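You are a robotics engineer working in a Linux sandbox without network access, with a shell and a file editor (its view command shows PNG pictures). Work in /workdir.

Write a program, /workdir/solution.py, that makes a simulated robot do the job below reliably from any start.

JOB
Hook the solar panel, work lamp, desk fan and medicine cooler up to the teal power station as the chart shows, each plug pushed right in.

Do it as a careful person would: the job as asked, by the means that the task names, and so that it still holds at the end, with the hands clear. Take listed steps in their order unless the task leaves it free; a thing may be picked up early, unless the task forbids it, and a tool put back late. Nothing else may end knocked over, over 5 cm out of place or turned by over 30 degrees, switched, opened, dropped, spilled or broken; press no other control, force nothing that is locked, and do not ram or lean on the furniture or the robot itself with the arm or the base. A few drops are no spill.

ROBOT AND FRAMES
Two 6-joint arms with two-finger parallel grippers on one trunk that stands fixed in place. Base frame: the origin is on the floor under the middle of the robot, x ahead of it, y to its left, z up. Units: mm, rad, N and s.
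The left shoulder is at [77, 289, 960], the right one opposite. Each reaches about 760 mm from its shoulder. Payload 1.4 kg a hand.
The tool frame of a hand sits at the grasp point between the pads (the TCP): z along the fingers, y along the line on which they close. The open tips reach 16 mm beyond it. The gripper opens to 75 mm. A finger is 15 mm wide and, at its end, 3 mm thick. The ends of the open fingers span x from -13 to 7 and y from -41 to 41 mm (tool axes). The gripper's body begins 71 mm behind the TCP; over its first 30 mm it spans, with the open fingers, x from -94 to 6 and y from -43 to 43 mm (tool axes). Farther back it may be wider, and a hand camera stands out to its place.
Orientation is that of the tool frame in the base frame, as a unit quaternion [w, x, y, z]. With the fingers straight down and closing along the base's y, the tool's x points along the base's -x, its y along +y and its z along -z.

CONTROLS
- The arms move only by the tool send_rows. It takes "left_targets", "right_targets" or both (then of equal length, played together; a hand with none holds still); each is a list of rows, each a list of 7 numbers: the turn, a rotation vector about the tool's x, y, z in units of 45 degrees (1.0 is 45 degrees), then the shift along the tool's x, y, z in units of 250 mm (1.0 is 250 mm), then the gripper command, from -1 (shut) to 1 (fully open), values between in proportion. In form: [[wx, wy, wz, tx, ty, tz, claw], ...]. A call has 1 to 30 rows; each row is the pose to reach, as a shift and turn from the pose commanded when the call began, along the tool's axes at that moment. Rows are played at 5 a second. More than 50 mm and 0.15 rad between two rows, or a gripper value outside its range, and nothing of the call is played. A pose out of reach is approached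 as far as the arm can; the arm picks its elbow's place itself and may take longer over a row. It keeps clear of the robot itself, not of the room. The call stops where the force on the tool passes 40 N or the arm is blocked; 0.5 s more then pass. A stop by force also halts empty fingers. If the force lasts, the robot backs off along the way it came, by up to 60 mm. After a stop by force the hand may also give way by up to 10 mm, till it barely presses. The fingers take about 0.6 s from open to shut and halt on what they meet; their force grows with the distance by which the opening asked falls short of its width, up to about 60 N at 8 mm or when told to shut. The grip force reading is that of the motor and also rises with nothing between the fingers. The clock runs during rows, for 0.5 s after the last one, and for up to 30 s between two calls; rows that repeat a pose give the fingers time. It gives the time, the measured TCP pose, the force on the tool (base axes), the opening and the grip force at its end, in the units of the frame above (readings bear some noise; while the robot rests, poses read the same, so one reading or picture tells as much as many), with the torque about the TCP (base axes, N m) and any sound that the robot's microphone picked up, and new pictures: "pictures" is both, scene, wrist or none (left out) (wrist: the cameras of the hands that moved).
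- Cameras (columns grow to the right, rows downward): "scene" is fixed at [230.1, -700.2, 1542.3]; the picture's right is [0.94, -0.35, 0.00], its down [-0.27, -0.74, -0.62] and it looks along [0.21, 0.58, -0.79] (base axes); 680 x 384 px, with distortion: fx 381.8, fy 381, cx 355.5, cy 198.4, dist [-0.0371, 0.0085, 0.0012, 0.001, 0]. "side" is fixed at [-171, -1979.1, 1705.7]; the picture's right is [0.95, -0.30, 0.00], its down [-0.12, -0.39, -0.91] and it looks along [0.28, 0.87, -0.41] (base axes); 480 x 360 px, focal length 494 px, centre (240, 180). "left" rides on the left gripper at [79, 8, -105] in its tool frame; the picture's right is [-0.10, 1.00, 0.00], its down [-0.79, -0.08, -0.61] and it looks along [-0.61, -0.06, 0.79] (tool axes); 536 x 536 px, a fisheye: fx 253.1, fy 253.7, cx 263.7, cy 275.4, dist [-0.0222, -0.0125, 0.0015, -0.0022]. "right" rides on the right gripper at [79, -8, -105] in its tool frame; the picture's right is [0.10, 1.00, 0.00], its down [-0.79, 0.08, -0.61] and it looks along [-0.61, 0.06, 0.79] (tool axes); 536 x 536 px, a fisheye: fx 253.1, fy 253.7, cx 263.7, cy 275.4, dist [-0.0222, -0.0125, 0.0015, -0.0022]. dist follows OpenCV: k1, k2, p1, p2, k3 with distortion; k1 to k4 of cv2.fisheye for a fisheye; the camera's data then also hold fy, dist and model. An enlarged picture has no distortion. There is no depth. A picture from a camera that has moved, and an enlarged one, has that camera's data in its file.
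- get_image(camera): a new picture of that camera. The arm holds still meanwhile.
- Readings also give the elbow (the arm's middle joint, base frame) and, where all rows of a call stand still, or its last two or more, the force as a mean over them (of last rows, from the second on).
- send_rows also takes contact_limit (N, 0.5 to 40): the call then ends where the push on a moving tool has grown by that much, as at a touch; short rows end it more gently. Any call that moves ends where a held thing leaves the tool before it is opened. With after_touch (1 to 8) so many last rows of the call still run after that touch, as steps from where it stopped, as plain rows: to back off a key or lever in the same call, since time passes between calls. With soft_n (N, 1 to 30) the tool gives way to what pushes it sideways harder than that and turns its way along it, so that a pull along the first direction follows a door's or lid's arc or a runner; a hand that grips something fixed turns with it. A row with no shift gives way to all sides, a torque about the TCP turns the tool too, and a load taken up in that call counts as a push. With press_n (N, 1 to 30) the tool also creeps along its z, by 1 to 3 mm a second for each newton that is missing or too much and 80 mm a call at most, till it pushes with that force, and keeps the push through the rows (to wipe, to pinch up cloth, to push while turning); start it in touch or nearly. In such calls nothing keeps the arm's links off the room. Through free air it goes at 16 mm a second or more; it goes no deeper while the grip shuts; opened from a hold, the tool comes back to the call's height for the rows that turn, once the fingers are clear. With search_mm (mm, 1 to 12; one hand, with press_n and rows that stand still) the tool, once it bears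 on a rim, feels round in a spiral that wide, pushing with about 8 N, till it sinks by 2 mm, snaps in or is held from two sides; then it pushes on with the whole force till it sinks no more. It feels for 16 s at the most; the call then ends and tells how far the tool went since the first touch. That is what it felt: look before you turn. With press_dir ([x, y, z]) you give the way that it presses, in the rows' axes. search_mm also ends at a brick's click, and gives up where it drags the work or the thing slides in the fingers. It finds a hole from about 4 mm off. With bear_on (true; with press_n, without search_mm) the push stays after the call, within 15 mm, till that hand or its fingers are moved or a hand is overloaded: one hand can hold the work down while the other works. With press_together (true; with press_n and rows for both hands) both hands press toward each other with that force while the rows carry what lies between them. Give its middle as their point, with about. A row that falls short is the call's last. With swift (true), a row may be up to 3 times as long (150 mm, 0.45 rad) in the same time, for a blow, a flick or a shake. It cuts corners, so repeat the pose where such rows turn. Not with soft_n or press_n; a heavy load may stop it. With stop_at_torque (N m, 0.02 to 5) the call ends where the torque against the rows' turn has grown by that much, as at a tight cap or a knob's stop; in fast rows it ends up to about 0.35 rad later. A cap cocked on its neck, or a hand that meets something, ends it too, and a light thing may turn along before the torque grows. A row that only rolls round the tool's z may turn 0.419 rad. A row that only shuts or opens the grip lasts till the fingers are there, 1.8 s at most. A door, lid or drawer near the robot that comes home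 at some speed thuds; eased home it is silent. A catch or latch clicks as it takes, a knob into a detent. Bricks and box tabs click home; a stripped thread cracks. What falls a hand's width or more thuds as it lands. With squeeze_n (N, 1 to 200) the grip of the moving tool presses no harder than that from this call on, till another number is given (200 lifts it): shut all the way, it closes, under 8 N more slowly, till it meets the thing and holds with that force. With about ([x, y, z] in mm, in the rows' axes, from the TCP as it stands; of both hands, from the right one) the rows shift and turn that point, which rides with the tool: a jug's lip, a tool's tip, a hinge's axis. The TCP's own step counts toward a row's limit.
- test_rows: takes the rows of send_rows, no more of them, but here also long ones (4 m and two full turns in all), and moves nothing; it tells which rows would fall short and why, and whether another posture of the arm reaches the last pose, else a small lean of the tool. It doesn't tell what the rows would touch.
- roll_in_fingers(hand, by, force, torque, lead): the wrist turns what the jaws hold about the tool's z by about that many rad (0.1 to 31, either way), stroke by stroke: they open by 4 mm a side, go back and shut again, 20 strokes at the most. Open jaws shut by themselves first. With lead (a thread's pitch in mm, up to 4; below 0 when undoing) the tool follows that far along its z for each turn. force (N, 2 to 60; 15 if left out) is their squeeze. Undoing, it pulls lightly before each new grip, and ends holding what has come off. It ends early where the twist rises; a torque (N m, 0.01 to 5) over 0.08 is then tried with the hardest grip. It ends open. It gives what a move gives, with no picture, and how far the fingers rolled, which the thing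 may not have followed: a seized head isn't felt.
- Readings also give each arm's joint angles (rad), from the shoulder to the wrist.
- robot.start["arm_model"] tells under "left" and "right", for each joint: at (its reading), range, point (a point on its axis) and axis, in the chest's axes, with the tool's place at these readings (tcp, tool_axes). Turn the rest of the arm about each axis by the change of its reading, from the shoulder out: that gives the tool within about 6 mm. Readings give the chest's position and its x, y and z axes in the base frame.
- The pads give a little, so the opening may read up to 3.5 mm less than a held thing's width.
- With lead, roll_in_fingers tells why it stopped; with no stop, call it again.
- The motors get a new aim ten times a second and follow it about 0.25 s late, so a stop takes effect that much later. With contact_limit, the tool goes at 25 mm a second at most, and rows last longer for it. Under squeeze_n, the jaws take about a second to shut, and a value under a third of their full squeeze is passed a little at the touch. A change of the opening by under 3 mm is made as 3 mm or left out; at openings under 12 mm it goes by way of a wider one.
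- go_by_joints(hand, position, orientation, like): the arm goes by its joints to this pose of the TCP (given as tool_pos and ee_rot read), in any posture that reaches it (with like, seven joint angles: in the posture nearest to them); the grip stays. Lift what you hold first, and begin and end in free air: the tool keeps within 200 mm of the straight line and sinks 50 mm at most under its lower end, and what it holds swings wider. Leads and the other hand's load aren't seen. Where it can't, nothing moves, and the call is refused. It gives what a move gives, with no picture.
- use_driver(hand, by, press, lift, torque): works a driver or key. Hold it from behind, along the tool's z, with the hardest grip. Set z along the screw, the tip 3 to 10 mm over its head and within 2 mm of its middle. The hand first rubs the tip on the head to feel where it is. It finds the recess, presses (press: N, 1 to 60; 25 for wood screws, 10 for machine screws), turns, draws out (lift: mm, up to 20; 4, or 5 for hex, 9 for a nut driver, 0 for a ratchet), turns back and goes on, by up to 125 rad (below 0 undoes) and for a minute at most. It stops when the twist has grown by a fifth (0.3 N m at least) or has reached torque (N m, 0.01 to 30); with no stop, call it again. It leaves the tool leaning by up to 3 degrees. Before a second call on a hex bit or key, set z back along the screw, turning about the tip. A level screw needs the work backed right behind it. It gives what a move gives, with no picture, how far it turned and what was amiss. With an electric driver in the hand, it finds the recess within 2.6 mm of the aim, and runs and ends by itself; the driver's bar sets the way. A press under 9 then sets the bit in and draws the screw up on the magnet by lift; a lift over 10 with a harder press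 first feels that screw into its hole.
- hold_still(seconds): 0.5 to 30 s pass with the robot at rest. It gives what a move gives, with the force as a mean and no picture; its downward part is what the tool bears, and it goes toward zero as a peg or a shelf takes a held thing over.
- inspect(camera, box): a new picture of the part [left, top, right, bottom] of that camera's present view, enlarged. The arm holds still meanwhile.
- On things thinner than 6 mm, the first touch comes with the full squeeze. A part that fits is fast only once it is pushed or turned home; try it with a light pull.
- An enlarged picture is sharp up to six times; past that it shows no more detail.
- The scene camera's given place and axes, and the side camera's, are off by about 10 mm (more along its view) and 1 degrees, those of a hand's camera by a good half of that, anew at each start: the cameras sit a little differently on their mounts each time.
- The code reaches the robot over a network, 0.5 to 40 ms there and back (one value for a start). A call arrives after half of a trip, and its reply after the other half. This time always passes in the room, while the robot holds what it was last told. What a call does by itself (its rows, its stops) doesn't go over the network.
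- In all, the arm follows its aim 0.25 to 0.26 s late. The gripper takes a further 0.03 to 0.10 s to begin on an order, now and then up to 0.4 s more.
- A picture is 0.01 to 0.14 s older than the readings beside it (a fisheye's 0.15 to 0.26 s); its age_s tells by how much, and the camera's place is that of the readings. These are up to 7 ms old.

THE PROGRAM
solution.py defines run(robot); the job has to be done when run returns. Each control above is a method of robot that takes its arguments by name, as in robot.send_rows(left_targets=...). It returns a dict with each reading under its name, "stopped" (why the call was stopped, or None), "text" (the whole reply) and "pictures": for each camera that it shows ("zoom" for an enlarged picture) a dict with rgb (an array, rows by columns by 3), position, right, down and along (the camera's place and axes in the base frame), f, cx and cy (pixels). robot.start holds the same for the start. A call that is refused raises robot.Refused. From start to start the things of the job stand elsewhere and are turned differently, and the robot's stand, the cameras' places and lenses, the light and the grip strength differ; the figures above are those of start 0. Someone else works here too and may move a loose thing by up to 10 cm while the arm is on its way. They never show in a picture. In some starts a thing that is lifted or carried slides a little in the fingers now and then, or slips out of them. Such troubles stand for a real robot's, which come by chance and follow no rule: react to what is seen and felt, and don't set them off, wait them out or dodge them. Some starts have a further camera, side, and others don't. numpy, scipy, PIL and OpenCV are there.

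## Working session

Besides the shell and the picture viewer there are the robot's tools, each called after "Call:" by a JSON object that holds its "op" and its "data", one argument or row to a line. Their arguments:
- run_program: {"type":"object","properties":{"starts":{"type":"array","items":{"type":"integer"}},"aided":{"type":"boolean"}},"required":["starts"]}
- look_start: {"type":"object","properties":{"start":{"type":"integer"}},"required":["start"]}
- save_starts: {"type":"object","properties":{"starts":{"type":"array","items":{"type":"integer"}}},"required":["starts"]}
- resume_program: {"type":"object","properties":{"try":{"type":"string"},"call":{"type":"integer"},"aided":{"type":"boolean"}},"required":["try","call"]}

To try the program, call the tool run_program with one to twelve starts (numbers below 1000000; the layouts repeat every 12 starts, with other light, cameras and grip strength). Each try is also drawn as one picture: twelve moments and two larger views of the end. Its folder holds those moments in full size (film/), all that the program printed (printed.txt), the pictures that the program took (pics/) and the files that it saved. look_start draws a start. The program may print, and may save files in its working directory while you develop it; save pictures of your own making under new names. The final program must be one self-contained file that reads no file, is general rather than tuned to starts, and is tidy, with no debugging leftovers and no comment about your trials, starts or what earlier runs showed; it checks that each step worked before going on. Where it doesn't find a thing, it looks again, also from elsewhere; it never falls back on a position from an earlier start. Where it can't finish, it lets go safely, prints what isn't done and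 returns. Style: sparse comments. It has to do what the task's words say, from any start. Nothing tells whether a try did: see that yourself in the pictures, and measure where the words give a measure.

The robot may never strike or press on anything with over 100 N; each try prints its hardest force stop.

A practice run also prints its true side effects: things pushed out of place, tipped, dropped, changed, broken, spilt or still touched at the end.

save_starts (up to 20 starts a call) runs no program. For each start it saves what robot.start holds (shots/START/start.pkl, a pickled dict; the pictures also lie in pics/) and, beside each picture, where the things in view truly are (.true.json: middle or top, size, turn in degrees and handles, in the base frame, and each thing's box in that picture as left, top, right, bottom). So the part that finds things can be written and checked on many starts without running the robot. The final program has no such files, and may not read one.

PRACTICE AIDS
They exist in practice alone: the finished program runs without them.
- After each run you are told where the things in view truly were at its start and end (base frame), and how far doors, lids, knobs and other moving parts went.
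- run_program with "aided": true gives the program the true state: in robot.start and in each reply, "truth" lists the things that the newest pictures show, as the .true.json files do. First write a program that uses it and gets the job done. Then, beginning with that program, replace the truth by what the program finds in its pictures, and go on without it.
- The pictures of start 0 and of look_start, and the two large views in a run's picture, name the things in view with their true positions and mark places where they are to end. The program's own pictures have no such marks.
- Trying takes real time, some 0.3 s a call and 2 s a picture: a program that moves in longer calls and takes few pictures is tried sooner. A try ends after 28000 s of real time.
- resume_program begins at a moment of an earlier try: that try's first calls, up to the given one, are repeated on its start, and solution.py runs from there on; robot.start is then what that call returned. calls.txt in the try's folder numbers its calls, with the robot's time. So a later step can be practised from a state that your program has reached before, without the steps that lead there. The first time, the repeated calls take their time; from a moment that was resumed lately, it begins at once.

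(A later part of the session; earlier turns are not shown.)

```bash
cd /workdir && ls && wc -l src/* && cat build.py && cat src/a_geo.py src/b_arm.py
```

```text
build.py
cal
dev.py
e1.py
e2.py
e3.py
e4.py
e5.py
e6.py
e7.py
e8.py
ed.py
ex.py
last.sh
lg.sh
lib.py
ls.py
mkcal.py
mont.py
old
own22.pkl
p.py
p1.py
pc.py
pics
runs
sh.py
shots
side.py
sm.py
solution.py
src
st.py
start0
t10.py
t11.py
t12.py
t13.py
t14.py
t15.py
t16.py
t2.py
t3.py
t4.py
t5.py
t6.py
t7.py
t8.py
t9.py
top.py
v
  187 src/a_geo.py
  283 src/b_arm.py
  206 src/c_calib.py
  173 src/d_plugs.py
  192 src/e_sockets.py
  652 src/f_job.py
 1693 total
import sys, glob, re
src = '\n'.join(open(f).read().rstrip('\n') + '\n\n' for f in sorted(glob.glob('/workdir/src/*.py'))).rstrip('\n') + '\n'
if sys.argv[1] == 'final':
    src = ''.join(l for l in src.splitlines(True) if not re.match(r'\s*(log|keep|checkpoint)\(', l) and not l.rstrip().endswith('#dev'))
else:
    src += '\n' + open('/workdir/dev.py').read() + f'\nARGS={sys.argv[2:]!r}\n' + open(sys.argv[1]).read()
compile(src, 'solution.py', 'exec')
open('/workdir/solution.py', 'w').write(src)
"""Hooks four devices up to the power station. Lengths in mm, poses as 4x4 matrices in the base frame."""
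from contextlib import suppress
from functools import cache
from itertools import permutations

import cv2
import numpy as np
from scipy import ndimage, sparse
from scipy.optimize import least_squares, minimize
from scipy.sparse.csgraph import connected_components
from scipy.spatial import KDTree
from scipy.spatial.transform import Rotation

DEG = np.pi / 180
inv = np.linalg.inv
norm = np.linalg.norm


class Trouble(Exception):
    """A step did not work."""


class Snag(Trouble):
    """A plug could not be taken where it lies."""


# ---------------------------------------------------------------- geometry

def turn(vector):
    angle = norm(vector)
    if angle < 1e-12:
        return np.eye(3)
    x, y, z = np.asarray(vector) / angle
    k = np.array([[0, -z, y], [z, 0, -x], [-y, x, 0]])
    return np.eye(3) + np.sin(angle) * k + (1 - np.cos(angle)) * k @ k


def turn_of(matrix):
    return Rotation.from_matrix(matrix[:3, :3]).as_rotvec()


def frame(place=(0, 0, 0), axes=None):
    pose = np.eye(4)
    pose[:3, 3] = place
    if axes is not None:
        pose[:3, :3] = axes
    return pose


def nudge(step):
    return frame(step[:3], turn(step[3:6]))


def level(place, heading):
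    return frame(place, turn([0, 0, heading]))


def heading_of(pose):
    return np.arctan2(-pose[0, 1], pose[1, 1])


def bearing(way):
    return np.arctan2(way[1], way[0])


def ways_of(headings):
    return np.c_[np.cos(headings), np.sin(headings)]


def wrap(angle):
    return (angle + np.pi) % (2 * np.pi) - np.pi


def carry(pose, points):
    return np.asarray(points, float) @ pose[:3, :3].T + pose[:3, 3]


def gap_between(goal, pose):
    """Shift and turn, in base axes, from pose to goal."""
    return np.r_[goal[:3, 3] - pose[:3, 3], turn_of(goal[:3, :3] @ pose[:3, :3].T)]


def unit(vectors):
    return vectors / (norm(vectors, axis=-1, keepdims=True) + 1e-12)


def tool_at(place, heading, tilt):
    """Fingers down, then leaned so that they point along the heading by tilt."""
    return level(place, heading) @ frame(axes=turn([0, np.pi - tilt, 0]))


def along(corners, spacing, trim=0.0):
    """Points on a polyline, and its direction at each."""
    points, ways = [], []
    corners = np.asarray(corners, float)
    for a, b in zip(corners, corners[1:]):
        length = norm(b - a)
        for s in np.linspace(trim, length - trim, max(2, int((length - 2 * trim) / spacing) + 1)):
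            points.append(a + (b - a) * s / length)
            ways.append((b - a) / length)
    return np.array(points), np.array(ways)


# ---------------------------------------------------------------- pictures

def lookup(image, pixels):
    pixels = np.asarray(pixels, np.float32)
    flat = pixels.reshape(-1, 2)
    table = np.pad(flat, ((0, -len(flat) % 1024), (0, 0))).reshape(-1, 1024, 2)
    values = cv2.remap(image, table, None, cv2.INTER_LINEAR, borderMode=cv2.BORDER_REPLICATE)
    return values.reshape((-1,) + image.shape[2:])[:len(flat)].reshape(pixels.shape[:-1] + image.shape[2:])


def blur(image, sigma):
    return cv2.GaussianBlur(image, (0, 0), sigma)


def stated_pose(picture):
    axes = np.array([picture["right"], picture["down"], picture["along"]]).T
    return frame(picture["position"], Rotation.from_matrix(axes).as_matrix())


class View:
    """A picture from a hand camera, with its lens and its place."""

    def __init__(self, picture, pose):
        self.rgb = np.asarray(picture["rgb"], np.float32)
        self.grey = self.rgb.mean(2)
        self.focal = np.array([picture["f"], picture.get("fy", picture["f"])])
        self.centre = np.array([picture["cx"], picture["cy"]]) - 0.5
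        self.bend = np.r_[1, picture["dist"]][::-1] if picture.get("model") == "fisheye" else None
        self.pose = pose
        self.clear = np.ones(self.grey.shape, np.float32)

    def pixels(self, points, pose=None):
        local = carry(inv(self.pose if pose is None else pose), points)
        if self.bend is None:
            scale = 1 / np.maximum(local[..., 2], 1e-3)
        else:
            radius = np.hypot(local[..., 0], local[..., 1]) + 1e-9
            angle = np.minimum(np.arctan2(radius, local[..., 2]), 1.5)
            scale = angle * np.polyval(self.bend, angle ** 2) / radius
        return self.centre + self.focal * local[..., :2] * scale[..., None]

    def rays(self, pixels):
        """Unit vectors in the camera's axes."""
        flat = (np.asarray(pixels, float) - self.centre) / self.focal
        radius = norm(flat, axis=-1, keepdims=True) + 1e-12
        angle = np.arctan(radius)
        if self.bend is not None:
            for _ in range(10):
                angle = np.minimum(radius / np.polyval(self.bend, angle ** 2), 1.4)
        return np.concatenate([flat / radius * np.sin(angle), np.cos(angle)], -1)

    def shows(self, pixels):
        size = np.array(self.grey.shape[::-1])
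        return np.all((pixels > 1) & (pixels < size - 2), -1) & (lookup(self.clear, pixels) > 0.5)


def normals_of(pixels, ahead):
    return unit(ahead - pixels)[..., ::-1] * [1, -1]


def find_edges(image, pixels, normals, reach, sign=0):
    """How far along each normal the nearest strong edge lies, and its strength."""
    steps = np.arange(-reach - 1, reach + 1.01, 0.5)
    profile = lookup(image, pixels[:, None] + steps[:, None] * normals[:, None])
    slope = profile[:, 2:] - profile[:, :-2]
    if slope.ndim == 3:
        slope = norm(slope, axis=2)
    else:
        slope = np.maximum(slope * sign, 0) if sign else np.abs(slope)
    steps = steps[1:-1]
    best = (slope * np.exp(-0.7 * (steps / reach) ** 2))[:, 1:-1].argmax(1) + 1
    a, b, c = (slope[np.arange(len(best)), best + k] for k in (-1, 0, 1))
    fine = np.clip((a - c) / np.minimum(a - 2 * b + c, -1e-6) / 2, -1, 1)
    return steps[best] + 0.5 * fine, b


def peak_of(scores):
    """Where a table of scores is highest, between its entries."""
    top = np.array(np.unravel_index(scores.argmax(), scores.shape))
    padded, fine = np.pad(scores, 1, "reflect"), []
    for step in np.eye(scores.ndim, dtype=int):
        a, b, c = (padded[tuple(top + 1 + k * step)] for k in (-1, 0, 1))
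        fine.append((a - c) / min(a - 2 * b + c, -1e-9) / 2)
    return top + fine
# ---------------------------------------------------------------- arms

JOINTS = [0, 1, 3, 4, 5, 6]
LINK_KG = [1.3, 0.9, 0.46, 0.35, 0.8]
SAG = np.array([0.03, 0.03, 0.03, 0.28, 0.33, 0.3]) * DEG  # per N m
BACKLASH = 0.15 * DEG
STIFFNESS = np.array([80, 80, 80, 10, 10, 10.0])  # N m per rad
FRICTION = np.array([4, 12, 10, 8, 8, 6.5]) / 1000  # rad by which a moving joint trails its command
ELBOW = 0.7  # an arm that is stretched farther than this moves unsteadily
FOLDED = 148  # nearer than this, the wrist meets the shoulder
OPEN = 75.0
FULL_SQUEEZE = 200
WRIST_RADIUS = 55
FINGER = [[(7, 0, 15), (7, 3, 15), (-9, 0, 15), (-9, 3, 15), (8, 7, -15), (8, 0, -15), (-34, 0, -15)],
          [(8, 7, -15), (8, 0, -15), (-34, 0, -15), (8, 23, -50), (8, 23, -68), (8, 0, -68), (-57, 0, -36),
           (-57, 23, -56)],
          [(-57, 0, -36), (-57, 23, -56), (-70, 0, -45), (-95, 0, -55), (-95, 10, -60)]]


class Arm:
    """One arm. Its aim and readings are the motors' view; pose and goals are where the hand truly is."""

    def __init__(self, robot, side):
        self.robot, self.side = robot, side
        self.sign = 1 if side == "left" else -1
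        start = robot.start
        model = start["arm_model"][side]
        chest = np.array(start["chest position"], float)
        self.home = np.array(model["at"])[JOINTS]
        self.limits = np.array(model["range"])[JOINTS]
        self.pivots = np.array(model["point"])[JOINTS] + chest
        self.axes = unit(np.array(model["axis"])[JOINTS])
        self.home_pose = frame(model["tcp"] + chest, Rotation.from_matrix(np.array(model["tool_axes"]).T).as_matrix())
        self.stated_mount = inv(self.home_pose) @ stated_pose(start["pictures"][side])
        self.mount = self.stated_mount.copy()
        self.lens = View(start["pictures"][side], None)
        self.offsets = np.zeros(6)
        self.shift = np.zeros(3)
        self.load = np.zeros(6)
        self.way = np.ones(6)
        self.lag = {1: FRICTION.copy(), -1: -FRICTION}
        self.joints = self.home.copy()
        self.base_link = self.home[0]
        self.aim = self.home_pose.copy()
        self.opening, self.squeeze = OPEN, FULL_SQUEEZE
        self.reply, self.heard = start, ""
        self.held = None  # a held plug's pose in the hand

    def chain(self, joints):
        """The tool's pose, and a point on and the direction of each joint's axis."""
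        axes, place = np.eye(3), np.zeros(3)
        pivots, ways = [], []
        for pivot, axis, angle in zip(self.pivots, self.axes, joints - self.home):
            pivots.append(axes @ pivot + place)
            ways.append(axes @ axis)
            axes = axes @ turn(axis * angle)
            place = pivots[-1] - axes @ pivot
        return frame(place, axes) @ self.home_pose, np.array(pivots), np.array(ways)

    def forward(self, joints):
        return self.chain(joints)[0]

    def jacobian(self, joints, point):
        _, pivots, ways = self.chain(joints)
        return np.vstack([np.cross(ways, point - pivots).T, ways.T])

    def solve(self, goal, joints=None):
        if joints is None:
            out = bearing(goal[:3, 3] - self.pivots[0])
            joints = np.array([-self.sign * out, 0.6, 1.6, 0.6, 1.57, -self.sign * (out - heading_of(goal))])
        weight = np.r_[1, 1, 1, 200, 200, 200]
        for _ in range(30):
            pose, pivots, ways = self.chain(joints)
            miss = gap_between(goal, pose) * weight
            if norm(miss) < 0.005:
                break
            slopes = np.vstack([np.cross(ways, pose[:3, 3] - pivots).T, 200 * ways.T])
            step = np.linalg.solve(slopes.T @ slopes + 10 * np.eye(6), slopes.T @ miss)
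            joints = joints + step * min(1, 0.4 / (np.abs(step).max() + 1e-12))
        return joints

    def room(self, goal, force=(0, 0, 0)):
        """How far (rad) the motors' aims are from their ends at this pose; below 0 it is out of reach."""
        goal = frame(-self.shift) @ goal
        joints = self.solve(goal)
        pose, pivots, _ = self.chain(joints)
        if norm(pose[:3, 3] - goal[:3, 3]) > 0.5 or norm(pivots[3, :2] - pivots[0, :2]) < FOLDED:
            return -1.0
        wound = self.jacobian(joints, goal[:3, 3])[:3].T @ force / 1000 / STIFFNESS
        joints = joints - self.offsets + [0 * wound, wound]
        return min(np.min(joints - self.limits[:, 0]), np.min(self.limits[:, 1] - joints), joints[:, 2].min() - ELBOW)

    def droop(self, joints):
        """How far the links lie from the motors' readings."""
        pose, pivots, ways = self.chain(joints + self.offsets)
        centres = np.vstack([(pivots[1:4] + pivots[2:5]) / 2, pivots[5], carry(pose, [-44, 0, -110])])
        weights = np.outer(LINK_KG, [0, 0, -9.81e-3])
        torque = np.array([0] + [np.cross(centres[i - 1:] - pivots[i], weights[i - 1:]).sum(0) @ ways[i]
                                 for i in range(1, 6)]) - self.load
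        return self.offsets + SAG * torque + BACKLASH * np.tanh(torque / 0.1)

    def link_angles(self):
        angles = self.joints + self.droop(self.joints)
        angles[0] += self.base_link - self.joints[0]
        return angles

    def motor_angles(self, goal):
        links = self.solve(frame(-self.shift) @ goal)
        return links - self.droop(links - self.offsets)

    @property
    def pose(self):
        return frame(self.shift) @ self.forward(self.link_angles())

    @property
    def gap(self):
        return self.reply[self.side + "_finger_gap"]

    @property
    def snapped(self):
        return self.heard.rfind("snap") > self.heard.rfind("pop")

    @property
    def force(self):
        return np.array(self.reply.get(self.side + "_mean force", self.reply[self.side + "_ft_force"]))

    def read(self, axes=None):
        """Blend the readings into joint angles; a picture's axes are the finest of them."""
        angles = np.array(self.reply[self.side + "_joint angles"])[JOINTS]
        noise = np.r_[[0.1] * 3, [1e-3 if axes is None else 3e-4] * 3]
        if axes is None:
            axes = Rotation.from_quat(np.roll(self.reply[self.side + "_ee_rot"], -1)).as_matrix()
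        pose = frame(self.reply[self.side + "_tool_pos"], axes)
        slopes = self.jacobian(angles, pose[:3, 3]) / noise[:, None]
        miss = gap_between(pose, self.forward(angles)) / noise
        self.joints = angles + np.linalg.solve(slopes.T @ slopes + np.eye(6) / 6e-4 ** 2, slopes.T @ miss)
        self.base_link = np.clip(self.base_link, self.joints[0] - BACKLASH, self.joints[0] + BACKLASH)

    def play(self, aims):
        """Send the motors through these poses. Returns why the arm was stopped, or None."""
        while aims:
            batch, aims = aims[:30], aims[30:]
            steps = [inv(self.aim) @ aim for aim in batch]
            claw = 2 * self.opening / OPEN - 1
            rows = [np.r_[turn_of(s) / (45 * DEG), s[:3, 3] / 250, claw].tolist() for s in steps]
            try:
                self.reply = self.robot.send_rows(squeeze_n=self.squeeze, **{self.side + "_targets": rows})
            except self.robot.Refused as refusal:
                raise Trouble(refusal) from refusal
            self.read()
            self.heard += self.reply.get("heard") or ""
            self.aim = batch[-1]
            stop = self.reply["stopped"] or ("out of reach" if "out of reach" in self.reply["text"] else None)
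            if stop:
                self.take_aim()
            if self.held is not None and self.gap < 7:
                self.held = None
                raise Trouble(f"the plug slipped out of the {self.side} hand")
            if stop:
                return stop
        return None

    def take_aim(self):
        """Rows count from the commanded pose, which a stop changes: set it anew, to where the arm is."""
        self.aim = self.forward(self.joints)
        orientation = np.roll(Rotation.from_matrix(self.aim[:3, :3]).as_quat(), 1)
        with suppress(self.robot.Refused):
            self.reply = self.robot.go_by_joints(hand=self.side, position=self.aim[:3, 3].tolist(),
                                                 orientation=orientation.tolist(),
                                                 like=list(self.reply[self.side + "_joint angles"]))
            self.read()

    def wait(self, rows):
        return self.play([self.aim] * rows)

    def move(self, aims):
        """Play poses that lie in free air."""
        stop = self.play(aims)
        if stop:
            raise Trouble(f"the {self.side} arm was {stop}")

    def paced(self, aims):
        """These poses with more between them where a joint would turn too fast."""
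        joints, poses = self.solve(self.aim, self.joints), []
        for aim in aims:
            ahead = self.solve(aim, joints)
            steps = np.linspace(joints, ahead, int(np.abs(ahead - joints).max() / 0.17) + 2)
            poses += [self.forward(step) for step in steps[1:]]
            joints = ahead
        return poses

    def go(self, *goals, step=30.0, settle=0):
        self.load, aims = np.zeros(6), [self.aim]
        for goal in goals:
            aims += between(aims[-1], self.forward(self.motor_angles(goal)), step)
        self.move(self.paced(aims[1:]) + aims[-1:] * settle)
        for allowed in (0.035, 0.06, 0.1):
            if np.abs(self.solve(self.aim, self.joints) - self.joints).max() < allowed:
                return
            log('HELD UP', self.solve(self.aim, self.joints) - self.joints)
            self.move([self.aim] * 3)
        self.take_aim()
        raise Trouble(f"the {self.side} arm was held up")

    def land(self, goal, back, rows=8, learn=0.0):
        """Come to goal from goal + back, each joint running one way so that its friction can be allowed for."""
        self.load = np.zeros(6)
        end = self.motor_angles(goal)
        path = [self.motor_angles(frame(np.multiply(back, s)) @ goal) - end for s in np.linspace(1, 0, rows + 1)]
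        self.way = np.where(np.abs(path[0]) > 0.003, np.sign(path[0]), self.way)
        end[0] -= self.way[0] * BACKLASH
        run_up = self.way * np.maximum(0.01 + 2 * FRICTION - self.way * path[0], 0)
        lag = np.where(self.way < 0, self.lag[1], self.lag[-1])
        aims = between(self.aim, self.forward(end + path[0] + run_up), 15)
        aims += [self.forward(end + path[k] + run_up * (1 - k / rows) ** 2 + lag) for k in range(1, rows + 1)]
        self.move(aims)
        for sign, known in self.lag.items():
            seen = np.clip(end + lag - self.joints, sign * FRICTION - 0.012, sign * FRICTION + 0.012)
            known += learn * (seen - known) * (self.way == -sign)

    def press(self, goals, point, force):
        """Wind the joints' springs up so that the hand, going through goals, bears on a point with this force."""
        self.load = self.jacobian(self.link_angles(), point - self.shift)[:3].T @ force / 1000
        aims = [self.forward(self.motor_angles(goal) + self.load / STIFFNESS) for goal in goals]
        return self.play(between(self.aim, aims[0], 10) + aims + aims[-1:])

    def grip(self, opening, squeeze=FULL_SQUEEZE):
        self.opening, self.squeeze = opening, squeeze
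        self.wait(4)

    def view_of(self, picture):
        self.read(stated_pose(picture)[:3, :3] @ self.stated_mount[:3, :3].T)
        view = View(picture, self.pose @ self.mount)
        view.links = self.link_angles()
        self.hide_hand(view, self.gap)
        return view

    def look(self):
        return self.view_of(self.robot.get_image(camera=self.side)["pictures"][self.side])

    def zoom(self, point, size):
        """An enlarged picture, size mm wide, round a point."""
        camera, last = self.pose @ self.mount, min(self.lens.grey.shape) - 1
        half = np.clip(self.lens.focal[0] * size / 2 / norm(point - camera[:3, 3]), 20, 150)
        middle = np.clip(self.lens.pixels(point, camera), half, last - half)
        box = [int(round(v)) for v in np.r_[middle - half, middle + half]]
        return self.view_of(self.robot.inspect(camera=self.side, box=box)["pictures"]["zoom"])

    def hide_hand(self, view, gap):
        view.clear[:] = 1
        if view.bend is not None:
            view.clear[:] = 0
            cv2.circle(view.clear, tuple(int(v) for v in view.centre), int(0.487 * len(view.clear)), 1, -1)
        parts = finger_parts(gap)
        parts.append([(x, y, z) for y in np.linspace(-60, 60, 7) for x, z in ((10, -62), (10, -96), (-94, -55))])
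        parts.append([(-20, y, z) for y in (-34, 34) for z in (-90, -170)])
        for part in parts:
            outline = np.clip(view.pixels(part, self.mount), -9000, 9000).astype(np.int32)
            cv2.fillConvexPoly(view.clear, cv2.convexHull(outline), 0)


def finger_parts(gap):
    return [(np.array(part) + [0, gap / 2, 0]) * [1, side, 1] for part in FINGER for side in (1, -1)]


@cache
def hand_points(gap):
    corners = [(6, -43), (6, 43), (-80, 43), (-94, 20), (-94, -20), (-80, -43), (6, -43)]
    body = [along([(x, y, z) for x, y in corners], 15)[0] for z in (-71, -100, -150, -200)]
    camera = np.mgrid[64:95:30, -23:24:46, -120:-89:30].reshape(3, -1).T
    return np.vstack([along(part, 10)[0] for part in finger_parts(gap)] + body + [camera])


def between(first, last, step):
    """Poses from first (left out) to last; the heading never swings round the back."""
    headings = heading_of(first), heading_of(last)
    leans = [turn([0, 0, -h]) @ pose[:3, :3] for h, pose in zip(headings, (first, last))]
    swing, lean, shift = headings[1] - headings[0], turn_of(leans[1] @ leans[0].T), last[:3, 3] - first[:3, 3]
    count = int(np.ceil(max(norm(shift), 280 * np.hypot(swing, norm(lean)), 1e-3) / step))
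    return [level(first[:3, 3] + shift * s, headings[0] + swing * s) @ frame(axes=turn(lean * s) @ leans[0])
            for s in np.arange(1, count + 1) / count]
```

```bash
cd /workdir && cat src/c_calib.py src/d_plugs.py
```

```text
# ---------------------------------------------------------------- self-calibration

MAT_Z = 742.0  # the calibration ties the frame to the mat at this height
CORD_Z = MAT_Z + 2.5
# The left hand's round of looks (x, y, z, heading, tilt); the right hand's is its mirror image.
TOUR = [(345, 10, 940, -5, 0), (345, 180, 930, 0, -5), (345, 340, 930, 0, 0), (370, 360, 860, -20, 35),
        (380, 230, 850, 0, 38), (375, 100, 850, 15, 35), (365, -20, 860, -25, 32), (330, 40, 850, -75, 25),
        (330, 240, 840, -65, 25), (340, 260, 835, -5, 12), (340, 330, 850, 55, 25), (400, 260, 1010, 10, 15)]
FINGER_OUTLINE = np.array([[7.6, 60.25, -54.2], [7.4, 43.8, -15], [6.55, 39.5, 13.1], [5.1, 37.5, 14.1],
                           [-7.9, 37.5, 13.8], [-38.2, 37.5, -31.9]])
RAIL_FINGER_ROOT = [7.7, 57.05, -47.75]
MOUNT_SPREAD = np.r_[[9.0] * 3, [0.6 * DEG] * 3]


def skew(v):
    out = np.zeros(v.shape + (3,))
    out[..., 2, 1], out[..., 0, 2], out[..., 1, 0] = v[..., 0], v[..., 1], v[..., 2]
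    return out - np.swapaxes(out, -1, -2)


def fit_fingers(arm, views):
    """Place the camera on the hand by the fingers, the only sharp thing in the mean of many pictures."""
    points, ways = [], []
    for side, outline in ((-arm.sign, FINGER_OUTLINE), (arm.sign, np.vstack([RAIL_FINGER_ROOT, FINGER_OUTLINE[1:]]))):
        for a, b, count, trim in zip(outline, outline[1:], (20, 12, 3, 4, 14), (0.06, 0.1, 0.35, 0.3, 0.08)):
            points.append((a + (b - a) * np.linspace(trim, 1 - trim, count)[:, None]) * [1, side, 1])
            ways.append(np.tile(unit(b - a) * [side, 1, side], (count, 1)))
    points, ways = np.vstack(points), np.vstack(ways)
    lens, mean = views[0], np.mean([view.grey for view in views], 0)

    def outline_at(step):
        mount = arm.stated_mount @ nudge(step)
        pixels = lens.pixels(points, mount)
        return pixels, normals_of(pixels, lens.pixels(points + ways, mount))

    def contrast(step):
        pixels, normals = outline_at(step)
        return np.tanh((lookup(soft, pixels - 2.5 * normals) - lookup(soft, pixels + 2.5 * normals)) / 25).sum()

    soft, sharp = blur(mean, 1.5), blur(mean, 0.7)
    grid = np.mgrid[-20:21:2, -20:21:2, -33:34:3].reshape(3, -1).T
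    step = max((np.r_[shift, 0.0, 0, 0] for shift in grid), key=contrast)
    for reach in (5, 3, 2):
        pixels, normals = outline_at(step)
        offsets, strength = find_edges(sharp, pixels, normals, reach, -1)
        edges, trust = pixels + normals * offsets[:, None], np.clip(strength / 10, 0, 1) / 0.6
        fit = least_squares(lambda x: np.r_[((outline_at(x)[0] - edges) * normals).sum(1) * trust, x / MOUNT_SPREAD],
                            step, loss="soft_l1", x_scale=MOUNT_SPREAD)
        step = fit.x
    if np.mean((np.abs(offsets) < 1) & (strength > 4)) < 0.5:
        raise Trouble(f"the {arm.side} fingers were not found in their camera")
    arm.mount = arm.stated_mount @ nudge(step)
    return fit.jac.T @ fit.jac


def match_features(views):
    """All features' rays and picture numbers, and the pairs of features that look alike."""
    sift = cv2.SIFT_create(contrastThreshold=0.012, enable_precise_upscale=True)
    rays, codes = [], []
    for view in views:
        mask = cv2.erode(view.clear, np.ones((11, 11))).astype(np.uint8)
        keys, code = sift.detectAndCompute(view.grey.astype(np.uint8), mask)
        small = np.array([key.size < 12 for key in keys])
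        rays.append(view.rays(np.array([key.pt for key in keys])[small]))
        codes.append(np.sqrt(code / code.sum(1, keepdims=True))[small])
    first = np.cumsum([0] + [len(r) for r in rays])
    pairs = []
    for i in range(len(views)):
        for j in range(i):
            likeness = codes[i] @ codes[j].T
            best = likeness.argmax(1)
            second, top = np.partition(likeness, -2, axis=1)[:, -2:].T
            sure = np.nonzero((1 - top < 0.55 * (1 - second)) & (likeness.argmax(0)[best] == np.arange(len(best))))[0]
            pairs.append(np.c_[sure + first[i], best[sure] + first[j]])
    return np.vstack(rays), np.repeat(np.arange(len(views)), np.diff(first)), np.vstack(pairs)


def intersect(origins, ways, owner):
    """For each owner, the point nearest to its rays."""
    across = np.eye(3) - ways[:, :, None] * ways[:, None, :]
    left, right = np.zeros((owner.max() + 1, 3, 3)), np.zeros((owner.max() + 1, 3))
    np.add.at(left, owner, across + 2e-4 * np.eye(3))
    np.add.at(right, owner, np.einsum("nij,nj->ni", across, origins) + 2e-4 * (origins + 400 * ways))
    return np.linalg.solve(left, right[..., None])[..., 0]


class Bundle:
    """Finds the joint offsets and camera mounts under which the pictures agree with each other."""

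    def __init__(self, arms, shots, mount_information):
        self.arms, self.shots = arms, shots
        self.x = np.zeros(30 + 6 * len(shots))  # per arm: joints, mount, shift; per picture: the joints' play
        blocks = []
        for arm, information in zip(arms, mount_information):
            at_tool = np.c_[arm.jacobian(arm.home, arm.home_pose[:3, 3])[:3], np.zeros((3, 6)), np.eye(3)] / 6
            own = sparse.block_diag([np.eye(6) / (3 * DEG) ** 2, information, np.eye(3) / 40 ** 2]).toarray()
            blocks.append(own + at_tool.T @ at_tool)
        play = np.diag(1 / (np.array([0.08, 0.03, 0.03, 0.07, 0.07, 0.1]) * DEG) ** 2)
        self.prior = sparse.block_diag(blocks + [play] * len(shots)).toarray()

    def cameras(self):
        """Each picture's pose, and how these change with the unknowns."""
        poses, slopes = [], np.zeros((6 * len(self.shots), len(self.x)))
        for i, (arm, view) in enumerate(self.shots):
            a, s, rows = 15 * self.arms.index(arm), 30 + 6 * i, slopes[6 * i:6 * i + 6]
            links = view.links + self.x[a:a + 6] + self.x[s:s + 6]
            pose = arm.forward(links) @ arm.mount @ nudge(self.x[a + 6:a + 12])
            rows[:, a:a + 6] = rows[:, s:s + 6] = arm.jacobian(links, pose[:3, 3])
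            rows[:3, a + 6:a + 9] = rows[3:, a + 9:a + 12] = pose[:3, :3]
            rows[:3, a + 12:a + 15] = np.eye(3)
            poses.append(frame(self.x[a + 12:a + 15]) @ pose)
        return np.array(poses), slopes

    def adjust(self, rays, shot, track, scales):
        """Robust Gauss-Newton steps with the points eliminated. Returns each ray's miss in rad."""
        points, count, rows = None, track.max() + 1, np.arange(len(rays) + 1)
        for scale in scales:
            poses, slopes = self.cameras()
            origins, ways = poses[shot, :3, 3], np.einsum("nij,nj->ni", poses[shot, :3, :3], rays)
            if points is None:
                points = intersect(origins, ways, track)
            distance = np.maximum(norm(points[track] - origins, axis=1), 20)
            toward = unit(points[track] - origins)
            misses = norm(toward - ways, axis=1)
            weight = (1 / np.hypot(scale, misses))[:, None, None]
            by_point = (np.eye(3) - toward[:, :, None] * toward[:, None, :]) / distance[:, None, None] * weight
            by_pose = np.concatenate([-by_point, skew(ways) * weight], 2)
            residual = ((toward - ways) * weight[:, 0]).ravel()
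            blocks = np.zeros((count, 3, 3))
            np.add.at(blocks, track, by_point.transpose(0, 2, 1) @ by_point)
            blocks += np.eye(3) * (1e-5 * np.trace(blocks, axis1=1, axis2=2) + 1e-9)[:, None, None]
            spread = sparse.bsr_matrix((inv(blocks), np.arange(count), np.arange(count + 1)))
            a = sparse.bsr_matrix((by_pose, shot, rows), shape=(3 * len(rays), 6 * len(poses)))
            b = sparse.bsr_matrix((by_point, track, rows), shape=(3 * len(rays), 3 * count))
            mixed, pull = (a.T @ b).tocsr(), b.T @ residual
            normal = slopes.T @ (a.T @ a - mixed @ spread @ mixed.T).toarray() @ slopes + self.prior
            step = -np.linalg.solve(normal, slopes.T @ (a.T @ residual - mixed @ (spread @ pull)) + self.prior @ self.x)
            self.x += step
            moves = -(spread @ (pull + mixed.T @ (slopes @ step))).reshape(-1, 3)
            points += unit(moves) * np.minimum(norm(moves, axis=1, keepdims=True), 100)
        return misses


def height_of_leads(views):
    """The height at which the pictures from above lie on each other best."""
    def agreement(z):
        grid = np.mgrid[280:470:1.5, -500:400:1.5, z:z + 1].transpose(1, 2, 3, 0)[:, :, 0]
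        layers = []
        for view in views:
            pixels = view.pixels(grid)
            grey = np.log(lookup(view.rgb, pixels).max(2) + 10)
            steep = unit(view.pose[:3, 3] - grid)[..., 2] > 0.65
            layers.append((blur(grey, 1) - blur(grey, 3)) * view.shows(pixels) * steep)
        return np.sum(np.sum(layers, 0) ** 2) - np.sum(np.square(layers))

    views = [view for view in views if view.pose[2, 2] < -0.7]
    z = CORD_Z
    for step, count in ((4.0, 5), (1.5, 2)):
        heights = z + step * np.arange(-count, count + 1)
        scores = [agreement(height) for height in heights]
        k = int(np.argmax(scores[1:-1]))
        curve = np.polyfit(heights[k:k + 3] - z, scores[k:k + 3], 2)
        z -= curve[1] / curve[0] / 2
    return z


def calibrate(arms, shots):
    """Correct both arms from the pictures of the tour, and give these their true places."""
    information = [fit_fingers(arm, [view for owner, view in shots if owner is arm]) for arm in arms]
    for arm, view in shots:
        arm.hide_hand(view, OPEN)
    rays, shot, pairs = match_features([view for _, view in shots])
    bundle = Bundle(arms, shots, information)
    used = pairs.ravel()
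    misses = bundle.adjust(rays[used], shot[used], np.arange(len(used)) // 2, np.geomspace(0.04, 0.001, 14))
    pairs = pairs[misses.reshape(-1, 2).max(1) < 0.002]
    links = sparse.coo_matrix((np.ones(len(pairs)), pairs.T), shape=(len(rays),) * 2)
    used = np.unique(pairs)
    track = np.unique(connected_components(links, directed=False)[1][used], return_inverse=True)[1]
    misses = bundle.adjust(rays[used], shot[used], track, np.geomspace(0.003, 0.001, 7))
    if np.sum(misses < 0.002) < 30 * len(shots):
        raise Trouble("the hand cameras' pictures do not agree")
    for (_, view), pose in zip(shots, bundle.cameras()[0]):
        view.pose = pose
    rise = frame([0, 0, CORD_Z - height_of_leads([view for _, view in shots])])
    for _, view in shots:
        view.pose = rise @ view.pose
    for arm, found in zip(arms, bundle.x[:30].reshape(2, 15)):
        arm.offsets += found[:6]
        arm.mount, arm.shift = arm.mount @ nudge(found[6:12]), carry(rise, found[12:])
    log('calib', len(pairs), np.median(misses) * 253, rise[2, 3], [(a.offsets / DEG, a.mount[:3, 3], a.shift) for a in arms])


def parking(arm):
    return tool_at((320, arm.sign * 440, 1000), arm.sign * 10 * DEG, 10 * DEG)


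def tour(arm, aside):
    shots = []
    for x, y, z, heading, tilt in TOUR:
        arm.go(tool_at((x, arm.sign * (y + aside), z + aside), arm.sign * heading * DEG, tilt * DEG), settle=3)
        shots.append((arm, arm.look()))
    arm.go(parking(arm))
    return shots


# ---------------------------------------------------------------- plugs

BODY = 28.0  # a plug's frame is at the front of its body, x toward the tip
# Per kind: width, height and length of the tip.
KINDS = {"round": (13.0, 13.0, 9.5), "slim": (13.0, 11.0, 6.5), "wide": (17.0, 11.0, 9.0), "cord": (4.5, 4.5, 0)}
TINTS = {"yellow": [0.5, 0.5, -1], "red": [1, -1, 0], "blue": [-1, 0, 1], "white": [0, 0, 1]}
AREA = np.array([[200, -700], [620, 600]])


def balanced(rgb, where=None):
    """Colours scaled so that the usual one, the mat's or the table's, is grey."""
    sample = (rgb[where] if np.any(where) else rgb.reshape(-1, 3))[::7] + 5
    return rgb / np.median(sample / sample.mean(1, keepdims=True), 0).astype(np.float32)


def colour_maps(rgb):
    """How much each pixel of a top view (1 mm a pixel) looks like each lead, 0 to 1."""
    r, g, b = rgb.transpose(2, 0, 1)
    top, low = rgb.max(2) + 15, rgb.min(2)
    light = np.log(blur(top, 0.7))
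    ground = cv2.morphologyEx(light, cv2.MORPH_OPEN, cv2.getStructuringElement(cv2.MORPH_ELLIPSE, (29, 29)))
    grey = np.clip((low + 15) / top * 7 - 4.2, 0, 1)
    maps = {"yellow": ((np.minimum(r, g) - b) / top - 0.15) / 0.25,
            "red": ((r - np.maximum(g, b) - np.maximum(g - b, 0)) / top - 0.1) / 0.25,
            "blue": ((b - (r + g) / 2) / top - 0.12) / 0.22,
            "white": (light - ground - 0.12) / 0.45}
    maps = {name: np.clip(value, 0, 1) for name, value in maps.items()}
    maps["white"] *= grey
    return maps


def body_of(kind):
    width, height, _ = KINDS[kind]
    ways = ways_of((np.arange(20) + 0.5) * 18 * DEG)
    radius, bevel = (6.2, 0.3) if kind == "round" else (1.5, 0.9)
    core = 0 if kind == "round" else np.sign(ways) * [width / 2 - radius, height / 2 - radius]
    rings = ((0, bevel), (-bevel, 0), (bevel - BODY, 0), (-BODY, bevel))
    return np.vstack([np.c_[np.full(20, x), core + ways * (radius - less)] for x, less in rings])


def lying(kind, middle, heading):
    return level([middle[0], middle[1], MAT_Z + KINDS[kind][1] / 2], heading) @ frame([BODY / 2, 0, 0])


class Plug:
    def __init__(self, colour, kind, pose, score=0.0):
        self.colour, self.kind, self.pose, self.score = colour, kind, pose, score
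        self.neighbours = np.zeros((0, 3))  # points on other leads nearby

    @property
    def middle(self):
        return carry(self.pose, [-BODY / 2, 0, 0])

    def hindered(self, points, margin=0.8):
        """How many of these points, in the plug's frame, lie over another lead."""
        return np.sum(KDTree(self.neighbours[:, :2]).query(carry(self.pose, points)[:, :2])[0] < margin)

    @property
    def crowded(self):
        beside = np.arange(KINDS[self.kind][0] / 2 + 4, 21)
        return self.hindered([(x, y, 0) for x in range(-22, -5, 2) for y in np.r_[beside, -beside]]) > 5

    @property
    def covered(self):
        return self.hindered([(x, y, 0) for x in range(-24, -3, 2) for y in range(-4, 5)]) > 8

    def fitted(self, view, spread, hand=None):
        """This plug moved till its outline lies on the picture's. spread: along, front y, rear y, front z, rear z."""
        spread, body = np.array(spread, float), body_of(self.kind)
        scale = view.focal[0] / carry(inv(view.pose), self.middle)[2]
        tint = blur(view.rgb @ np.float32(TINTS[self.colour]), max(0.2 * scale, 0.7))
        contrast = 0.3 * max(np.percentile(lookup(tint, view.pixels(carry(self.pose, body * 0.7))), 85), 25)
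        clear = view.clear if hand is None else self.clear_in_hand(view, hand)

        def pose_at(x):
            return self.pose @ frame([x[0], x[1], x[3]], turn(np.array([0, x[4] - x[3], x[1] - x[2]]) / BODY))

        def edges(x, reach):
            hull = cv2.convexHull(view.pixels(carry(pose_at(x), body)).astype(np.float32))[:, 0]
            hull = np.vstack([hull, hull[:1]])
            run = np.r_[0, np.cumsum(norm(np.diff(hull, axis=0), axis=1))]
            ring = np.array([np.interp(np.linspace(0, run[-1], 161), run, side) for side in hull.T]).T
            points, out = (ring[1:] + ring[:-1]) / 2, normals_of(ring[:-1], ring[1:]) * scale
            inner, outer, *beyond = lookup(tint, [points + out * step for step in (-reach, reach, 2, 2.7, 3.4, 4.1)])
            if hand is not None:  # the top mirrors what lies ahead, so only the last edge of the colour counts there
                outer = np.where(out[:, 1] > 0.7 * scale, np.max([outer, *beyond], 0), outer)
            return np.tanh(np.maximum(inner - outer, 0) / contrast), lookup(clear, points) * run[-1] / scale / 160

        def cost(u, reach):
            strength, length = edges(u * spread, reach)
            return 0.25 * u @ u - (strength - 0.25) @ length

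        wide = [i for i in range(5) if spread[i] > 1.5]
        grid = np.zeros((9 ** len(wide), 5))
        grid[:, wide] = np.array(np.meshgrid(*[np.linspace(-1.6, 1.6, 9)] * len(wide))).reshape(len(wide), len(grid)).T
        u = min(grid, key=lambda u: cost(u, 1.2))
        for reach in (1.0, 0.5):
            simplex = u + np.vstack([np.zeros(5), np.diag(np.minimum(reach / spread, 1))])
            u = minimize(cost, u, (reach,), "Nelder-Mead", options=dict(initial_simplex=simplex, maxfev=200)).x
        strength, length = edges(u * spread, 0.8)
        return Plug(self.colour, self.kind, pose_at(u * spread), strength @ length / max(length.sum(), 20))

    def clear_in_hand(self, view, hand):
        """The camera sits beside the gap, so one finger hides the front of a held plug."""
        side = np.sign(carry(inv(hand), view.pose[:3, 3])[1])
        inner = KINDS[self.kind][0] / 2 - 1.2
        finger = [(6, side * y, z) for y in (inner, inner + 9) for z in (-25, 8)]
        clear = np.ones_like(view.clear)
        return cv2.fillConvexPoly(clear, cv2.convexHull(view.pixels(carry(hand, finger)).astype(np.int32)), 0)


class TopView:
    """The table from straight above, 1 mm a pixel: rows are x, columns y."""

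    def __init__(self, views, area=AREA):
        self.corner = np.array(area[0], int)
        (x0, y0), (x1, y1) = np.array(area, int)
        self.grid = np.mgrid[x0:x1, y0:y1, MAT_Z + 5:MAT_Z + 6].transpose(1, 2, 3, 0)[:, :, 0]
        total, weights = 0, 1e-30
        for view in views:
            pixels = view.pixels(self.grid)
            steep = unit(view.pose[:3, 3] - self.grid)[..., 2] * view.shows(pixels)
            weight = (steep * (steep > 0.5))[..., None] ** 30
            total, weights = total + weight * balanced(lookup(view.rgb, pixels), steep > 0.7), weights + weight
        self.seen = weights[..., 0] > 1e-20
        nearest = ndimage.distance_transform_edt(~self.seen, return_distances=False, return_indices=True)
        self.rgb = (total / weights).astype(np.float32)[tuple(nearest)]
        self.maps = {name: value * self.seen for name, value in colour_maps(self.rgb).items()}

    def at(self, image, points):
        return lookup(image, (np.asarray(points)[..., :2] - self.corner)[..., ::-1])

    def others(self, colour):
        return np.max([image for name, image in self.maps.items() if name != colour], 0)

    def cord_from(self, colour, place, heading):
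        """Points 5 mm apart along a cord, from this place on."""
        points, bends = [place[:2]], np.arange(-70, 71, 5) * DEG
        for _ in range(40):
            ways = ways_of(heading + bends)
            ahead = points[-1] + ways[:, None] * np.arange(3, 19, 3)[:, None]
            scores = self.at(self.maps[colour], ahead).mean(1) - 0.15 * bends ** 2
            if scores.max() < 0.2:
                break
            heading += bends[scores.argmax()]
            points.append(points[-1] + 5 * ways[scores.argmax()])
        return points

    def plugs(self, colour, allowed=True):
        """The places that look most like a plug of this colour, best first."""
        image = self.maps[colour]
        spots = self.grid[::2, ::2][((blur(image, 4) > 0.3) & allowed)[::2, ::2]]
        if not len(spots):
            return []
        headings = np.arange(-180, 180, 10) * DEG
        turns = np.array([turn([0, 0, heading])[:2, :2] for heading in headings], np.float32)

        def mean(xs, ys):
            offsets = np.array([(x, y) for x in xs for y in ys], np.float32) @ turns.transpose(0, 2, 1)
            return self.at(image, spots[:, None, None, :2] + offsets).mean(2)

        length = range(-12, 13, 4)
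        flanks = np.min([mean(length, [y]) for y in (-5, 0, 5)], 0)
        ends = np.minimum(mean([-12, -8], [-4, 0, 4]), mean([8, 12], [-4, 0, 4]))
        ground = mean(length, [-13, 13]) + mean([-21], [-8, 8]) / 2 + mean([19, 27], [-5, 0, 5]) / 2
        scores = 0.55 * flanks + 0.3 * ends + 0.15 * mean([-17, -22, -27, -32], [0]) - 0.4 * ground
        best, found = scores.max(1), []
        kind = "round" if colour in ("yellow", "red") else "slim"
        while len(found) < 4 and best.max() > 0.45:
            i = best.argmax()
            found.append(Plug(colour, kind, lying(kind, spots[i], headings[scores[i].argmax()]), best[i]))
            best[norm((carry(inv(found[-1].pose), spots)[:, :2] + [BODY / 2, 0]) / [28, 12], axis=1) < 1] = 0
        return found
```

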